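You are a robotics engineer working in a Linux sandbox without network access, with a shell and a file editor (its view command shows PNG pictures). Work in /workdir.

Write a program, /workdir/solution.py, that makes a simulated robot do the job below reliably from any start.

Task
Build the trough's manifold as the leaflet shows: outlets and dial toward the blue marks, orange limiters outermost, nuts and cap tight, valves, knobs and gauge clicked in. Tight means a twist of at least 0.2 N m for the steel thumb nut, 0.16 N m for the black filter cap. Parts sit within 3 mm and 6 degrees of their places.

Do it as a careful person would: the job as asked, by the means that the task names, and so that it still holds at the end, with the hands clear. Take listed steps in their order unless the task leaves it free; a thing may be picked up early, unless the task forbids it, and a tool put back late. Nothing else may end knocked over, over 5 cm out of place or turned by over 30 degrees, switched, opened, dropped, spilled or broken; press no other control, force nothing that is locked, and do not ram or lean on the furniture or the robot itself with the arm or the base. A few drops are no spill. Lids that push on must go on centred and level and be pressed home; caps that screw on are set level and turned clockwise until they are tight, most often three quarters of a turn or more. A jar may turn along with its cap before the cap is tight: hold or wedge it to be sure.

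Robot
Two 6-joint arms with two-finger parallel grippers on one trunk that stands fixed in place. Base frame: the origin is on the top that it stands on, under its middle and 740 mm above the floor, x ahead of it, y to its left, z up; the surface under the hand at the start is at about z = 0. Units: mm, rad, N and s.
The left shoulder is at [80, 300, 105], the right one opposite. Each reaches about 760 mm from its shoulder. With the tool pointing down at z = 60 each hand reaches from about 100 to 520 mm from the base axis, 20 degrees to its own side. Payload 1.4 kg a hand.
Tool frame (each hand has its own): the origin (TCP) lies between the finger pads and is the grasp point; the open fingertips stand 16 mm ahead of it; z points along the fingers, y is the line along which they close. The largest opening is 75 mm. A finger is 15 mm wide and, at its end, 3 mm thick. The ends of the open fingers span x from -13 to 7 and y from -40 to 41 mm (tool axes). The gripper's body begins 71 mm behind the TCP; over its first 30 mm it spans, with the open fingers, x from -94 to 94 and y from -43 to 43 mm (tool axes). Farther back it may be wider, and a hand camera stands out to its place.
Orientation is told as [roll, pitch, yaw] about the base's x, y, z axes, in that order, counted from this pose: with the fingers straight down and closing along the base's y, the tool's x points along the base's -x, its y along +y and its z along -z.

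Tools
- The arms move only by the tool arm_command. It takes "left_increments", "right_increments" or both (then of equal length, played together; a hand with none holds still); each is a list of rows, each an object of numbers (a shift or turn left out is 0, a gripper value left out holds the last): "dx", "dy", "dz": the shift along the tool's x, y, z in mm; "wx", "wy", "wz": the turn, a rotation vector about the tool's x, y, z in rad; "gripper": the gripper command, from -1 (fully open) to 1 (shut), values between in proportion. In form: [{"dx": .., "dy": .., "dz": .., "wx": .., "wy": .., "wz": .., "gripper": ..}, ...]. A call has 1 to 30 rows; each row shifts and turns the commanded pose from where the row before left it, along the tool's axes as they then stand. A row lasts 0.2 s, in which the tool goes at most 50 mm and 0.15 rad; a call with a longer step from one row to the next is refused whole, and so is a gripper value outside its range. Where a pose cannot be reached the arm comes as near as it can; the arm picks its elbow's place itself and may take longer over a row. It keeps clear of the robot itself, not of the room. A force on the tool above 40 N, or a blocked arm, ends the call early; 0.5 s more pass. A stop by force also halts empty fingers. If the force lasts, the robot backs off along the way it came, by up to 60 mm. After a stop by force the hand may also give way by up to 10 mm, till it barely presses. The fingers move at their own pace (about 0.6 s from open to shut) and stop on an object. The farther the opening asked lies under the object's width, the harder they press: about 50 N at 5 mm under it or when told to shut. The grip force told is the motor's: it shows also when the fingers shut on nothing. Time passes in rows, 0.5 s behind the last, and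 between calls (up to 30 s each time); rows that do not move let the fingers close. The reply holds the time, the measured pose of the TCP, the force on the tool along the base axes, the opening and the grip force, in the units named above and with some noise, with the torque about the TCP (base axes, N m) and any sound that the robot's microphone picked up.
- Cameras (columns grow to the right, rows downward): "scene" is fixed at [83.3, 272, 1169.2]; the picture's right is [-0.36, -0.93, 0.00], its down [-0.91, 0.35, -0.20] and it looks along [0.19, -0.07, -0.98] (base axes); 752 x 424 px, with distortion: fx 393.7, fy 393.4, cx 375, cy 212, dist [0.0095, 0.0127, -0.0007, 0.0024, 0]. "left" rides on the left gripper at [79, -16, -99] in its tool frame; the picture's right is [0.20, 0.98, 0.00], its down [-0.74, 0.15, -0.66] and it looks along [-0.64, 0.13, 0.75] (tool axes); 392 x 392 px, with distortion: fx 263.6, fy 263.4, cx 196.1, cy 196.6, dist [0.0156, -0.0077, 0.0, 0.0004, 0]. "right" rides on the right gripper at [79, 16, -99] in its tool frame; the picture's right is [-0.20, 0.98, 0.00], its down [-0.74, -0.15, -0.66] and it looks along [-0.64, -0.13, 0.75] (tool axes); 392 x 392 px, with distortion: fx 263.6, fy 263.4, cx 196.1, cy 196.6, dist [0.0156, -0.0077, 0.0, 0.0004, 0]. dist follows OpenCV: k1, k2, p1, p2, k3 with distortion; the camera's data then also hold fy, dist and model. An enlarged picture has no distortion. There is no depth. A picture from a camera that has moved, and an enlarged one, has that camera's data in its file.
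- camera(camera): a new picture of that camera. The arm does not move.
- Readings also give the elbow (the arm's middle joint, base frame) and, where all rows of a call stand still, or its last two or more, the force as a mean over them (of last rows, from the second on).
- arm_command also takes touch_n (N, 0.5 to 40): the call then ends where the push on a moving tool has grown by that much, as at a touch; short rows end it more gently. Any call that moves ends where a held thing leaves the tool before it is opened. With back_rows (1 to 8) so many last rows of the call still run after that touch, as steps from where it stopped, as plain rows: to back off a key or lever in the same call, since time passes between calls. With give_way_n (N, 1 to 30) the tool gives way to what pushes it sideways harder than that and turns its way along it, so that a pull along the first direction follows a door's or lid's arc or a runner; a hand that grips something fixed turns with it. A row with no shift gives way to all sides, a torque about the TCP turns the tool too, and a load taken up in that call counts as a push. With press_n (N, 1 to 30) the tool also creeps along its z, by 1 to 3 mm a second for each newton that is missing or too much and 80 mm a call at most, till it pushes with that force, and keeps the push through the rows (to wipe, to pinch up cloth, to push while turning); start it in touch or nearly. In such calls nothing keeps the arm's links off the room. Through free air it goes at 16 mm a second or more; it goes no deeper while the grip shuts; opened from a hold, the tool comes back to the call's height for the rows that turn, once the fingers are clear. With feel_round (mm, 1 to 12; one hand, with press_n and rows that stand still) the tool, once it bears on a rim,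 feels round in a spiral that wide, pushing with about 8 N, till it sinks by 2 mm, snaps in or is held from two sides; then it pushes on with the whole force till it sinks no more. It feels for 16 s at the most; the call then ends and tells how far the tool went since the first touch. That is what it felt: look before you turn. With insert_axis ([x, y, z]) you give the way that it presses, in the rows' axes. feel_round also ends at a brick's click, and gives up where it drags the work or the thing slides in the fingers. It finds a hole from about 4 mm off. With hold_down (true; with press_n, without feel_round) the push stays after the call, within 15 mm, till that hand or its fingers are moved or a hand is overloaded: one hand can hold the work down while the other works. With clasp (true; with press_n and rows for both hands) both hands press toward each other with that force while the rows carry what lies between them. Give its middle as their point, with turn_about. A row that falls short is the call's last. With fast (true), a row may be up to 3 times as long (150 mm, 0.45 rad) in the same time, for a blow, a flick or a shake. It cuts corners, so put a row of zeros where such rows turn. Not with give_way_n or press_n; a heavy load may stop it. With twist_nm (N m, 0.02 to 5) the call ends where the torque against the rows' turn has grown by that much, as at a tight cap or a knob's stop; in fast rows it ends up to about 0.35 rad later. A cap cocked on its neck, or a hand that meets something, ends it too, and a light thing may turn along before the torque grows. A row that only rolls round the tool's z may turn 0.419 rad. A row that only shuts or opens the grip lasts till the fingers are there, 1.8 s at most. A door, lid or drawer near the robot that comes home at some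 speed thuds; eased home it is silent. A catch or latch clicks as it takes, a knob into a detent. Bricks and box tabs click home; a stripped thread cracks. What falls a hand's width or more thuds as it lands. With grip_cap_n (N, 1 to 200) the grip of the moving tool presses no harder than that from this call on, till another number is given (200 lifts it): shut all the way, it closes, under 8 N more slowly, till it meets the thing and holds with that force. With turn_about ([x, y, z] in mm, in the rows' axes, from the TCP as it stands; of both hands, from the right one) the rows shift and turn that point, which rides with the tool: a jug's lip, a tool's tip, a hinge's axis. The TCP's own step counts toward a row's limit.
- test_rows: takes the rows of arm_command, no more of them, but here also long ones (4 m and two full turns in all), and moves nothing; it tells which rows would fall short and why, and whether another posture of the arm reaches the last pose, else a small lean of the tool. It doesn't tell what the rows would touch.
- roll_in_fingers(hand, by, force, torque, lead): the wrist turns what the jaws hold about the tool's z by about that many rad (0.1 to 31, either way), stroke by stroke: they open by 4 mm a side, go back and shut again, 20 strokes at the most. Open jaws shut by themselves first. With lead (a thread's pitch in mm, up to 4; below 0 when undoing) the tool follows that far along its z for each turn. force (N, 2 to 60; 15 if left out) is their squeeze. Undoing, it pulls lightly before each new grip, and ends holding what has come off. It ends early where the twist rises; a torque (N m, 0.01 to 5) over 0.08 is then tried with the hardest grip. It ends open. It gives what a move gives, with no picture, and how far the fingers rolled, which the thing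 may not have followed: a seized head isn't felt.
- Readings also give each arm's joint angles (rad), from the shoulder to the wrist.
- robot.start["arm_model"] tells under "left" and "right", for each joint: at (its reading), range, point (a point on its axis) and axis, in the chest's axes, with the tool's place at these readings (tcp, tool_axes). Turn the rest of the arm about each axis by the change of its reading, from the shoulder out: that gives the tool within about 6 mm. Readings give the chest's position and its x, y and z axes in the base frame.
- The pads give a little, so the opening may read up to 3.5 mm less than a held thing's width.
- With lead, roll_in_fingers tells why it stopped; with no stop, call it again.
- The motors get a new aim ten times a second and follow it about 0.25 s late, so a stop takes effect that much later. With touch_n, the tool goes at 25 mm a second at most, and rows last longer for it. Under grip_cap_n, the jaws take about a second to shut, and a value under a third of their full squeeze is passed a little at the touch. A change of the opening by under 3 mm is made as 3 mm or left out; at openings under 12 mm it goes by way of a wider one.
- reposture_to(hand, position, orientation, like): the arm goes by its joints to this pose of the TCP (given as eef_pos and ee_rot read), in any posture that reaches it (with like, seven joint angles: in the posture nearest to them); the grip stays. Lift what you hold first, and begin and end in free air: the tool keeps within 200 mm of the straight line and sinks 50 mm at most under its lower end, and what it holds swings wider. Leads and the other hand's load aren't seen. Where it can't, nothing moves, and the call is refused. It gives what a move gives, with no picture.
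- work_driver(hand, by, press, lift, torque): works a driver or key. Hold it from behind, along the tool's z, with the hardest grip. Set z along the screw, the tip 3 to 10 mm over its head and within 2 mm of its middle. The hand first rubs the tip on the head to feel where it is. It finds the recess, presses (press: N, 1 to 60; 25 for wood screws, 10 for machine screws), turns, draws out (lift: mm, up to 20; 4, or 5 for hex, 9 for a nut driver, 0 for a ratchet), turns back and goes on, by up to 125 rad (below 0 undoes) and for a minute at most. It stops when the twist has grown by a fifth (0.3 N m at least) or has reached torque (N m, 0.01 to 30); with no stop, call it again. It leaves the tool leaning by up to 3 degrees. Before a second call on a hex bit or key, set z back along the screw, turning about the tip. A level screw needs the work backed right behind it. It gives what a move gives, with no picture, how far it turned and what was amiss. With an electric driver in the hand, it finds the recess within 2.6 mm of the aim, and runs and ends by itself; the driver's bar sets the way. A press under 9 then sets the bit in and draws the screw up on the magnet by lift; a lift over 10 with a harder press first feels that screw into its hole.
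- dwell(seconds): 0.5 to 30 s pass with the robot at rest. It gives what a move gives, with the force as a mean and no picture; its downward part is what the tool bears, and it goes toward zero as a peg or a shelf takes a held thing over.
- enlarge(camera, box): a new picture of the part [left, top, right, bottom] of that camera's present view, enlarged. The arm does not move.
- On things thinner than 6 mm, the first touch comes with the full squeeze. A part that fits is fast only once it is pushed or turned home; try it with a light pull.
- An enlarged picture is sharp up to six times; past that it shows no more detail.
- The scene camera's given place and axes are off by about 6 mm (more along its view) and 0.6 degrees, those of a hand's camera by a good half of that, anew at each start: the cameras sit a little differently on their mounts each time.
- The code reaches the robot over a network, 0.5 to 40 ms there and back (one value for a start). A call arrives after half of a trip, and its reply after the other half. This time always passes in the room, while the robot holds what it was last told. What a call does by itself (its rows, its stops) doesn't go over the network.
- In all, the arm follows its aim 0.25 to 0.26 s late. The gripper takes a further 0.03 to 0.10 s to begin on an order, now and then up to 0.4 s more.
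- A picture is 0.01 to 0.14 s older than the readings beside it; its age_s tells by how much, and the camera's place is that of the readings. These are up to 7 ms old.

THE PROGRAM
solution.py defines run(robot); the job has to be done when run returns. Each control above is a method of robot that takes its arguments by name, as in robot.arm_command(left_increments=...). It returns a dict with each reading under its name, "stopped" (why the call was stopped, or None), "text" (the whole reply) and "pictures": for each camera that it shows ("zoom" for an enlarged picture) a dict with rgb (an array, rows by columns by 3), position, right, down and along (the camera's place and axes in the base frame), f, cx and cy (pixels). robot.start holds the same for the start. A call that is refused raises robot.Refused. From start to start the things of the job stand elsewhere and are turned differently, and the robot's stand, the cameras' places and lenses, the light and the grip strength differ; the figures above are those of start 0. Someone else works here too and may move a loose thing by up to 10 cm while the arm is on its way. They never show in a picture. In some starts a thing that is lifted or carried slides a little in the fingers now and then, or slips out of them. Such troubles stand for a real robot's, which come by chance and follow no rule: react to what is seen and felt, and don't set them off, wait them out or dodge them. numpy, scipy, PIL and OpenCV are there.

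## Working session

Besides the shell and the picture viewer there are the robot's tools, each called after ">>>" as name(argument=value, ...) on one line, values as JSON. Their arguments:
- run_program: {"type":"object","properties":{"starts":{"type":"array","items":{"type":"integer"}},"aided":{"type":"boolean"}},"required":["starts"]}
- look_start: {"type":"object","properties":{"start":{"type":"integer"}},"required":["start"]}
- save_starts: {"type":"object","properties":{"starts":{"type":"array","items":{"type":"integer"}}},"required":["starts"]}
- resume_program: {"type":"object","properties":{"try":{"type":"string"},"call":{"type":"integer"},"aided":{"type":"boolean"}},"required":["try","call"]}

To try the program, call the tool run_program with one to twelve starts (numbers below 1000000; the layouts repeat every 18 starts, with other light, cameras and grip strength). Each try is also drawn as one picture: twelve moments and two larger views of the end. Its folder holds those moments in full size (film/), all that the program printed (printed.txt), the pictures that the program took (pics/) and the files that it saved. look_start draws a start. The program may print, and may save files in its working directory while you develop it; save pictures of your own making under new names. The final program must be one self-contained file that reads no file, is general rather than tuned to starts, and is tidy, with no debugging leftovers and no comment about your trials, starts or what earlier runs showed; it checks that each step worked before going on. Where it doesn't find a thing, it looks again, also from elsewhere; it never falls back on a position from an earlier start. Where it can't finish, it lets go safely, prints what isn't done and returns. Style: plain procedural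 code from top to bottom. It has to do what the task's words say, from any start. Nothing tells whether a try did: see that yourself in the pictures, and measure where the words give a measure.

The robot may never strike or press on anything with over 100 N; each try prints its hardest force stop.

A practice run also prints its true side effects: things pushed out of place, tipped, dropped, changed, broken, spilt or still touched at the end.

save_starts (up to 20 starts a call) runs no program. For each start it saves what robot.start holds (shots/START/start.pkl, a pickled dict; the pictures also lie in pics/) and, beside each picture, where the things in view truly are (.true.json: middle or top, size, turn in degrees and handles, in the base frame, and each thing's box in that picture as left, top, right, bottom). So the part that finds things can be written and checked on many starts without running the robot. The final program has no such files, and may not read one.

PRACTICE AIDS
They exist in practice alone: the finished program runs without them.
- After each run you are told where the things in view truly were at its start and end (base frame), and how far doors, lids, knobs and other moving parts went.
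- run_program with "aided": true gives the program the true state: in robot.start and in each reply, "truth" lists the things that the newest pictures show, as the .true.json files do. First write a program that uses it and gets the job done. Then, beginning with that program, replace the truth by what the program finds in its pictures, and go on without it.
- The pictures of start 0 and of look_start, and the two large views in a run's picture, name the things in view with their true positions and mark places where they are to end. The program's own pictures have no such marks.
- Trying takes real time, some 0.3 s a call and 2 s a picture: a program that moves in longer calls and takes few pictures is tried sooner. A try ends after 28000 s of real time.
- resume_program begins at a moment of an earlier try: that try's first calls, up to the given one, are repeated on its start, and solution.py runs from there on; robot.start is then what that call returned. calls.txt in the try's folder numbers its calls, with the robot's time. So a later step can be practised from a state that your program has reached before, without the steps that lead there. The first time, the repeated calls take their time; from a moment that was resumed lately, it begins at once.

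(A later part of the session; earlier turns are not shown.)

```bash
cd /workdir && ls -la src dev && wc -l src/*.py && cat dev/mk.sh && cat src/p1_kin.py src/p2_move.py
```

```text
dev:
total 152
drwxr-xr-x 2 agent agent  4096 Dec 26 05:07 .
drwxr-xr-x 9 agent agent  4096 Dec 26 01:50 ..
-rw-r--r-- 1 agent agent  2273 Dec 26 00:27 base.py
-rw-r--r-- 1 agent agent  3703 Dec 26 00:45 cal1.py
-rw-r--r-- 1 agent agent  1313 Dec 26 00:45 cal2.py
-rw-r--r-- 1 agent agent  1895 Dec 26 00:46 cal3.py
-rw-r--r-- 1 agent agent  2544 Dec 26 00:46 cal4.py
-rw-r--r-- 1 agent agent   422 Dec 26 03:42 cks.py
-rw-r--r-- 1 agent agent  3671 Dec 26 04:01 dbg.py
-rw-r--r-- 1 agent agent  1448 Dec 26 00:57 e1.py
-rw-r--r-- 1 agent agent  1184 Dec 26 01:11 e2.py
-rw-r--r-- 1 agent agent  1059 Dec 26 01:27 e3.py
-rw-r--r-- 1 agent agent   157 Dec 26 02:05 e4.py
-rw-r--r-- 1 agent agent  1439 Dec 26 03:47 e5.py
-rw-r--r-- 1 agent agent  1195 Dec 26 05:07 e6.py
-rw-r--r-- 1 agent agent  2677 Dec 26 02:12 h.py
-rw-r--r-- 1 agent agent  1381 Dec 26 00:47 kin.py
-rw-r--r-- 1 agent agent  1089 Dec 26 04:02 lint.py
-rwxr-xr-x 1 agent agent    69 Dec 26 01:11 mk.sh
-rw-r--r-- 1 agent agent   784 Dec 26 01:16 mont.py
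-rw-r--r-- 1 agent agent  1040 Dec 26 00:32 ortho.py
-rw-r--r-- 1 agent agent  1656 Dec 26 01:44 parfit.py
-rw-r--r-- 1 agent agent  2474 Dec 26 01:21 shapefit.py
-rw-r--r-- 1 agent agent  1201 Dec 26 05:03 tr.py
-rw-r--r-- 1 agent agent 47607 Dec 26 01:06 truth18.pkl
-rw-r--r-- 1 agent agent  2097 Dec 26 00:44 vis.py
-rw-r--r-- 1 agent agent  1248 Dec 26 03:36 x.py

src:
total 120
drwxr-xr-x 2 agent agent  4096 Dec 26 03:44 .
drwxr-xr-x 9 agent agent  4096 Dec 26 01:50 ..
-rw-r--r-- 1 agent agent  5241 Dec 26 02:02 p1_kin.py
-rw-r--r-- 1 agent agent 13033 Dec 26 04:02 p2_move.py
-rw-r--r-- 1 agent agent 16684 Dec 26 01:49 p3_see.py
-rw-r--r-- 1 agent agent  3304 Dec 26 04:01 p4_parts.py
-rw-r--r-- 1 agent agent  4297 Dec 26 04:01 p5_setup.py
-rw-r--r-- 1 agent agent 19219 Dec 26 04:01 p6_survey.py
-rw-r--r-- 1 agent agent  6809 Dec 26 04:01 p7_plan.py
-rw-r--r-- 1 agent agent 10702 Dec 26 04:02 p8_handle.py
-rw-r--r-- 1 agent agent 14351 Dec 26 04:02 p9_job.py
  154 src/p1_kin.py
  286 src/p2_move.py
  330 src/p3_see.py
   53 src/p4_parts.py
   95 src/p5_setup.py
  408 src/p6_survey.py
  146 src/p7_plan.py
  262 src/p8_handle.py
  337 src/p9_job.py
 2071 total
#!/bin/bash
cd /workdir; cat src/p*.py dev/dbg.py "$@" > solution.py
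"""Builds the trough's manifold with two arms and their hand cameras.

Units are mm, rad and N. A pose is a place p and a matrix R whose columns are its axes.
"""
from types import SimpleNamespace as Record

import cv2
import numpy as np
from scipy.optimize import least_squares
from scipy.spatial.transform import Rotation

X, Y, Z = np.eye(3)
DOWN = np.diag([-1.0, 1.0, -1.0])
world = Record()


class Trouble(Exception):
    """A step did not work."""


# ---------------------------------------------------------------- geometry

def unit(v):
    return v / np.maximum(np.linalg.norm(v, axis=-1, keepdims=True), 1e-9)


def length(v):
    return np.linalg.norm(v, axis=-1)


def rot(axis, angle):
    """Turns about base axis 0, 1 or 2, for one angle or many."""
    angle = np.asarray(angle, float)
    R = np.zeros(angle.shape + (3, 3))
    i, j = (axis + 1) % 3, (axis + 2) % 3
    R[..., axis, axis] = 1
    R[..., i, i] = R[..., j, j] = np.cos(angle)
    R[..., j, i] = np.sin(angle)
    R[..., i, j] = -np.sin(angle)
    return R


def turn(vector):
    return Rotation.from_rotvec(vector).as_matrix()


def turn_vector(R):
    return Rotation.from_matrix(R).as_rotvec()


def swing(a, b):
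    """The least turn that takes direction a to direction b."""
    return turn(unit(np.cross(a, b)) * np.arccos(np.clip(a @ b, -1, 1)))


def apply(R, v):
    return (R @ np.asarray(v, float)[..., None])[..., 0]


def wrap(angle):
    return (angle + np.pi) % (2 * np.pi) - np.pi


def heading(v):
    return np.arctan2(v[..., 1], v[..., 0])


# ---------------------------------------------------------------- kinematics

# Joints: base, shoulder, elbow, wrist pitch, wrist yaw, roll.
LOW = np.array([-2.55, -1.5, 0.38, -1.51, -1.5, -2.03])
HIGH = np.array([2.55, 2.02, 3.02, 1.51, 1.5, 2.03])
SHOULDER, UPPER, FORE, WRIST = [20, 0, 105], [0, 0, 264], [-60, 0, 245], [0, 0, 74]
TOOL = np.array([44, 0, 166.3])
MASS = np.array([1.4, 1.0, 0.7, 0.8])
CARRIED_BY = np.array([[1, 1, 1, 1], [1, 1, 1, 1], [0, 1, 1, 1],
                       [0, 0, 1, 1], [0, 0, 0, 1], [0, 0, 0, 1]])

# An arm's errors: 6 joint offsets, 6 sags per N m, the camera's shift and turn on its mount.
ERROR_MEAN = np.r_[np.zeros(6), 0, 0.0005, 0.0025, 0.002, 0.006, 0, np.zeros(6)]
ERROR_SPREAD = np.r_[0.01, 0.01, 0.02, 0.04, 0.04, 0.06, 1e-6, 0.001, 0.002, 0.003, 0.005, 0.005,
                     3, 3, 3, 0.005, 0.005, 0.005]


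def chain(arm, q):
    """The joints' places and axes and the tool's pose, for one set of angles or many."""
    q = np.asarray(q, float)
    base = rot(2, q[..., 0])
    upper = base @ rot(1, q[..., 1])
    fore = upper @ rot(1, q[..., 2])
    wrist = fore @ rot(1, q[..., 3])
    R = wrist @ rot(0, q[..., 4]) @ rot(2, q[..., 5])
    shoulder = arm.base + base @ SHOULDER
    elbow = shoulder + upper @ UPPER
    pitch = elbow + fore @ FORE
    yaw = pitch + wrist @ WRIST
    places = np.stack([arm.base + 0 * yaw, shoulder, elbow, pitch, yaw, yaw], -2)
    across = base[..., 1]
    axes = np.stack([base[..., 2], across, across, across, wrist[..., 0], R[..., 2]], -2)
    return places, axes, yaw + R @ TOOL, R


def tool_pose(arm, q):
    return chain(arm, q)[2:]


def solve(arm, p, R):
    """The joint angles for a tool pose (or many); not a number where it is out of reach."""
    w = p - R @ TOOL - arm.base
    base = heading(w)
    local = rot(2, -base) @ R
    slope = np.arctan2(local[..., 0, 2], local[..., 2, 2]) % (2 * np.pi)
    r = length(w[..., :2]) - SHOULDER[0] - WRIST[2] * np.sin(slope)
    z = w[..., 2] - SHOULDER[2] - WRIST[2] * np.cos(slope)
    a, b = UPPER[2], length(FORE)
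    with np.errstate(invalid="ignore"):
        bend = np.arccos((r * r + z * z - a * a - b * b) / (2 * a * b))
    shoulder = np.arctan2(r, z) - np.arctan2(b * np.sin(bend), a + b * np.cos(bend))
    elbow = bend - np.arctan2(FORE[0], FORE[2])
    return np.stack([base, shoulder, elbow, slope - shoulder - elbow,
                     -np.arcsin(np.clip(local[..., 1, 2], -1, 1)),
                     np.arctan2(local[..., 1, 0], local[..., 1, 1])], -1)


def jacobian(arm, q):
    places, axes, p, _ = chain(arm, q)
    return np.vstack([np.cross(axes, p - places).T, axes.T])


def weight_torques(arm, q):
    places, axes, p, R = chain(arm, q)
    middles = np.stack([places[..., 1:3, :].mean(-2), places[..., 2:4, :].mean(-2),
                        places[..., 4, :], p + R @ [-40, 0, -110]], -2)
    levers = middles[..., None, :, :] - places[..., :, None, :]
    moments = (levers * (CARRIED_BY * MASS)[..., None]).sum(-2)
    return (np.cross(moments, -0.00981 * Z) * axes).sum(-1)


def true_angles(arm, q, errors=None):
    """Where the joints truly stand when the motors read q."""
    errors = arm.errors if errors is None else errors
    return q + errors[:6] + errors[6:12] * weight_torques(arm, q)


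def motor_angles(arm, q):
    """What the motors have to read for the joints to stand truly at q."""
    guess = q - (true_angles(arm, q) - q)
    return guess - (true_angles(arm, guess) - q)


def joint_margin(arm, q):
    """How far the nearest joint is from its stop; below 0 where it can't be reached."""
    q = motor_angles(arm, q)
    return np.nan_to_num(np.minimum(q - LOW, HIGH - q).min(-1), nan=-1)


# ---------------------------------------------------------------- what the arms must not hit

# Balls that fill a finger: x, z, radius, and the gap they should keep.
FINGER_BALLS = np.array([
    [5.5, 14.5, 1.5, 0], [0, 14.5, 1.5, 0], [-6.5, 14.5, 1.5, 0],
    [4.5, 6, 2.5, 0], [-4, 6, 2.5, 0], [-13, 6, 2.5, 1], [4, -2, 3, 0], [-8, -2, 3, 0], [-19, -2, 3, 1],
    [3, -10, 4, 0], [-11, -10, 4, 0], [-25, -10, 4, 2], [1, -22, 6, 1], [-16, -22, 6, 1], [-33, -22, 6, 2],
    [-1, -36, 8, 2], [-22, -36, 8, 2], [-44, -36, 8, 3], [-3, -52, 10, 3], [-30, -52, 10, 3],
    [-58, -52, 10, 3], [-4, -66, 11, 3], [-74, -60, 10, 3], [-89, -64, 10, 3]])
# Balls round the gripper's body and its camera: x, y toward the camera's side, z, radius.
BODY_BALLS = np.array([
    [-22, 22, -84, 30], [-22, -22, -84, 30], [-68, 22, -84, 30], [-68, -22, -84, 30],
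    [-44, 0, -120, 42], [-44, 0, -165, 48], [79, 16, -99, 26], [48, 13, -112, 16], [18, 10, -124, 16]])
PARKED = np.array([0, -0.75, 1.75, 1.4, 0, 0])
LEAFLET_FOOT, LEAFLET_LEAN, LEAFLET_HALF = 210, 0.7, 210


def hand_balls(arm, width, load):
    """Middles (in the tool's axes) and radii of the hand and of what it carries."""
    x, z, radius, gap = FINGER_BALLS.T
    fingers = [np.stack([x, side * (width / 2 + radius), z, radius + gap], 1) for side in (1, -1)]
    balls = np.vstack(fingers + [BODY_BALLS * [1, -arm.side, 1, 1]] + ([] if load is None else [load]))
    return balls[:, :3], balls[:, 3]


def arm_balls(arm, q, width, load=None):
    """Middles and radii of the hand, its load, the forearm and the upper arm."""
    places, _, p, R = chain(arm, q)
    middles, radii = hand_balls(arm, width, load)
    hand = p[..., None, :] + middles @ np.swapaxes(R, -1, -2)
    weights = np.array([[0, 0, 1], [0, .25, .75], [0, .5, .5], [0, .75, .25], [0, 1, 0],
                        [.2, .8, 0], [.4, .6, 0], [.6, .4, 0], [.8, .2, 0], [1, 0, 0]])
    return np.concatenate([hand, weights @ places[..., 1:4, :]], -2), np.r_[radii, [50] * 5, [42] * 5]


def block(a, b, radius, top):
    """An obstacle: all that lies within radius of the stretch a-b, up to a height."""
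    return np.r_[a[:2], b[:2], radius, top]


def block_gaps(points, blocks):
    """The distance of each point to the nearest block, or 99 if that is less."""
    flat = points.reshape(-1, 3)
    gap = np.full(len(flat), 99.0)
    x, y, z = np.ascontiguousarray(flat.T)
    for ax, ay, bx, by, radius, top in blocks:
        dx, dy = bx - ax, by - ay
        near = np.flatnonzero((z < top + 80) & (abs(x - ax - dx / 2) < abs(dx) / 2 + radius + 80)
                              & (abs(y - ay - dy / 2) < abs(dy) / 2 + radius + 80))
        u, v = x[near] - ax, y[near] - ay
        along = np.clip((u * dx + v * dy) / (dx * dx + dy * dy + 1e-9), 0, 1)
        beside, above = np.hypot(u - along * dx, v - along * dy) - radius, z[near] - top
        outside = np.hypot(np.maximum(beside, 0), np.maximum(above, 0))
        gap[near] = np.minimum(gap[near], outside + np.minimum(np.maximum(beside, above), 0))
    return gap.reshape(points.shape[:-1])


def room_gaps(points):
    """The distance of each point to the bench top, the walls and the leaflet."""
    gap = points[..., 2]
    if world.bench is None:
        return gap
    x, y, z = np.moveaxis((points - world.bench.p) @ world.bench.R, -1, 0)
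    before = (LEAFLET_FOOT - 6 + LEAFLET_LEAN * z - x) / np.hypot(1, LEAFLET_LEAN)
    leaflet = np.maximum(np.maximum(before, abs(y - world.leaflet_y) - LEAFLET_HALF - 5), z - 280)
    return np.minimum(np.minimum(gap, leaflet), np.minimum(570 - y, 400 - x))


def clearance(arm, q, width, load=None, skip=()):
    """The least gap between the arm and anything else, the other arm being parked."""
    middles, radii = arm_balls(arm, q, width, load)
    gaps = np.minimum(room_gaps(middles), block_gaps(middles, obstacles(skip))) - radii
    coarse = np.r_[1, 15, 23, 25, 39, 47:len(radii)]
    hand = coarse[:-10]
    own = length(middles[..., hand, None, :] - middles[..., None, -5:, :]) - radii[hand, None] - radii[-5:]
    other_middles, other_radii = (balls[len(FINGER_BALLS) * 2 - 1:] for balls in arm_balls(arm.other, PARKED, 75))
    other = length(middles[..., coarse, None, :] - other_middles) - radii[coarse, None] - other_radii - 25
    return np.minimum(gaps[..., :-3].min(-1), np.minimum(own.min((-1, -2)), other.min((-1, -2))))


def room_for(arm, p, R, width, load=None, skip=()):
    """Joint angles and clearance for many tool poses; the clearance is -99 where out of reach."""
    q = solve(arm, p, R)
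    gap = np.full(len(q), -99.0)
    reached = joint_margin(arm, q) > 0
    if reached.any():
        gap[reached] = clearance(arm, q[reached], width, load, skip)
    return q, gap


# ---------------------------------------------------------------- moving

STICTION = np.array([0.007, 0.016, 0.015, 0.012, 0.009, 0.008])
STIFFNESS = np.array([80, 80, 80, 10, 10, 10]) * 1000.0
SHOULDER_JOINT = np.eye(6)[1]


def take_readings(reply):
    """Keeps what a reply tells of both arms."""
    for arm in world.arms:
        R = Rotation.from_euler("xyz", reply[arm.name + "_ee_rot"]).as_matrix() @ DOWN
        arm.read = solve(arm, np.array(reply[arm.name + "_eef_pos"]), R)
        arm.width, arm.squeeze = reply[arm.name + "_grip_width"], reply[arm.name + "_grip_force"]
        locate(arm)
    world.reply = reply
    world.heard += reply["text"]


def locate(arm):
    """Works out where the hand truly is."""
    arm.q = true_angles(arm, arm.read)
    arm.p, arm.R = tool_pose(arm, arm.q)


def rows_between(arm, a, b, stride):
    """Rows that take the command from the motor angles a to b."""
    (pa, pb), (Ra, Rb) = tool_pose(arm, [a, b])
    count = max(length(pb - pa) / stride, length(turn_vector(Ra.T @ Rb)) / 0.14, abs(b - a).max() / 0.2)
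    for count in range(int(count) + 1, 999):
        p, R = tool_pose(arm, np.linspace(a, b, count + 1))
        back = np.swapaxes(R[:-1], 1, 2)
        shifts, turns = apply(back, np.diff(p, axis=0)), turn_vector(back @ R[1:])
        if length(shifts).max() < 49 and length(turns).max() < 0.148:
            return [dict(zip(("dx", "dy", "dz", "wx", "wy", "wz"), map(float, row)))
                    for row in np.hstack([shifts, turns])]


def send(arm, aims, stride=45, opening=None):
    """Leads the motors through the given angles."""
    rows = []
    for aim in aims:
        rows += rows_between(arm, arm.aim, aim, stride)
        arm.aim = np.array(aim)
    if opening is not None:
        rows[0]["gripper"] = float(1 - opening / 37.5)
    calls = -(-len(rows) // 30)
    for i in range(calls):
        some = rows[i * len(rows) // calls:(i + 1) * len(rows) // calls]
        take_readings(world.robot.arm_command(**{arm.name + "_increments": some}))
        if world.reply["stopped"]:
            arm.aim = arm.read.copy()
            raise Trouble(world.reply["stopped"])


def set_opening(arm, opening, squeeze=200):
    """Moves the fingers alone."""
    rows = [{"gripper": float(1 - opening / 37.5)}]
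    take_readings(world.robot.arm_command(**{arm.name + "_increments": rows}, grip_cap_n=squeeze))


def rest(seconds):
    take_readings(world.robot.dwell(seconds=seconds))


def aim_for(arm, q, push=0.0):
    """The command that holds the joints truly at q, bearing the load and pushing down with a force."""
    places, axes, p, _ = chain(arm, q)
    push = push - (WEIGHTS[arm.held.part.kind] if arm.held else 0)
    return motor_angles(arm, q) + (np.cross(p[..., None, :] - places, -push * Z) * axes).sum(-1) / STIFFNESS


def line_to(arm, p, R=None, step=12):
    """True joint angles along the straight way from the tool's pose to another."""
    vector = np.zeros(3) if R is None else turn_vector(arm.R.T @ R)
    share = np.linspace(0, 1, int(max(length(p - arm.p) / step, length(vector) / 0.13)) + 2)[1:, None]
    return solve(arm, arm.p + share * (p - arm.p), arm.R @ turn(share * vector))


def glide(arm, path, push=0.0, **options):
    """Goes along true joint angles as far as they can be reached, making up for the joints' friction."""
    path = path[:np.cumprod(joint_margin(arm, path) > -0.02).sum()]
    if len(path):
        steps = np.diff(np.vstack([arm.q, path]), axis=0)
        send(arm, aim_for(arm, path, push) + 0.8 * STICTION * np.tanh(steps / 0.003), **options)


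def way_is_clear(arm, stations, width, load):
    """Whether the joints can run from station to station; near its ends the gap may be smaller."""
    q = np.vstack([np.linspace(a, b, int(abs(b - a).max() / 0.05) + 2)
                   for a, b in zip(stations, stations[1:])])
    if joint_margin(arm, q).min() < -0.03:
        return False
    gap = clearance(arm, q, width, load)
    run = np.r_[0, np.cumsum(length(np.diff(tool_pose(arm, q)[0], axis=0)))]
    needed = np.minimum(gap[0] - 3 + 0.15 * run, gap[-1] - 3 + 0.15 * (run[-1] - run))
    return bool((gap > np.minimum(needed, 22)).all())


def travel(arm, goal, opening=None):
    """Takes the arm through free air to the true joint angles goal."""
    if joint_margin(arm, goal) < -0.03:
        raise Trouble("a pose is out of reach")
    if goal is not PARKED and world.bench is not None:
        park(arm.other)
    start, load = arm.q, load_balls(arm)
    width = max(arm.width, opening or 0)

    def raised(q, lift):
        return q - SHOULDER_JOINT * lift / max(length(tool_pose(arm, q)[0][:2] - arm.base[:2]), 200)

    def drawn_in(q):
        return np.r_[q[0], PARKED[1:4], q[4:] * [0.3, 1]]

    ways = [[start, goal]]
    ways += [[start, raised(start, a), raised(goal, b), goal]
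             for a, b in ((30, 30), (70, 30), (30, 70), (80, 80), (130, 130), (190, 190))]
    ways += [[start, raised(start, a), drawn_in(start), drawn_in(goal), raised(goal, b), goal]
             for a in (70, 0) for b in (70, 0)]
    for _ in range(60):
        middle = np.clip((start + goal) / 2 + world.random.normal(0, 0.45, 6), LOW + 0.1, HIGH - 0.1)
        lifts = world.random.uniform(0, 110, 2)
        ways.append([start, raised(start, lifts[0]), middle, raised(goal, lifts[1]), goal])
    for way in ways:
        if way_is_clear(arm, way, width, load):
            return send(arm, aim_for(arm, np.array(way[1:])), opening=opening)
    raise Trouble("no free way for the %s arm" % arm.name)


def park(arm):
    """Draws the arm in, high over its own base."""
    if abs(arm.q - PARKED).max() > 0.2:
        travel(arm, PARKED)


def settle(arm, q):
    """Goes to the true angles q with a dying shake that frees the joints from their friction.

    Where they then come to rest also tells where the command really is.
    """
    aim = aim_for(arm, q)
    swings = np.linspace(1.7, 0.3, 10) * (-1.0) ** np.arange(10)
    send(arm, [aim], stride=14)
    send(arm, [aim + s * STICTION * [1, 1, -1, 1, 1, 1] for s in swings] + [aim])
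    arm.aim = aim + 0.7 * (arm.q - q)
    trace("  settled", arm.p - tool_pose(arm, q)[0], ((arm.q - q) * 1000).round())


def reach_of(arm, q):
    """How far the tool goes down for one rad of the shoulder."""
    places, axes, p, _ = chain(arm, q)
    return -np.cross(axes[..., 1, :], p - places[..., 1, :])[..., 2]


def over(arm, q, height):
    """The angles so much higher up: straight up where the arm can, else by the shoulder alone."""
    p, R = tool_pose(arm, q)
    straight = solve(arm, p + height * Z, R)
    swung = q - SHOULDER_JOINT * (height / np.maximum(reach_of(arm, q), 60))[..., None]
    return np.where((joint_margin(arm, straight) > 0.02)[..., None] & (straight[..., 2:3] > 0.6), straight, swung)


def poise(arm, p, R, height, within):
    """Comes to rest so high over a pose that the shoulder alone can take the hand down to it."""
    q = solve(arm, p, R)
    if joint_margin(arm, q) < -0.01:
        raise Trouble("a pose is out of reach")
    for attempt in range(4):
        lowered = tool_pose(arm, arm.q + SHOULDER_JOINT * (arm.p[2] - p[2]) / reach_of(arm, q))
        miss = length((lowered[0] - p)[:2]) + 100 * abs(turn_vector(lowered[1] @ R.T)[2])
        if miss < within * (1 + attempt / 4) and abs(arm.p[2] - p[2] - height) < 4:
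            return
        settle(arm, q - SHOULDER_JOINT * height / reach_of(arm, q))


def sink(arm, height, tries=3):
    """Lowers the tool to a height by the shoulder alone. Returns how far above it the tool ends."""
    for attempt in range(tries):
        left = arm.p[2] - height
        if left > 0.7:
            aim = arm.aim + SHOULDER_JOINT * left / reach_of(arm, arm.q)
            aim[1] += 0 if attempt else aim_for(arm, arm.q)[1] - arm.aim[1] + 0.8 * STICTION[1]
            send(arm, [aim], stride=5)
    return arm.p[2] - height


def rise(arm, height):
    way = over(arm, arm.q, height) - arm.q
    glide(arm, arm.q + way * [[0.1], [0.4], [1]], stride=20)


def push_down(arm, q, force):
    """Presses down, or pulls up, with a force on what the hand touches at the true angles q."""
    aim = aim_for(arm, q, force)
    send(arm, [aim + 0.8 * STICTION * np.tanh((aim - aim_for(arm, q)) / STICTION)], stride=10)
```

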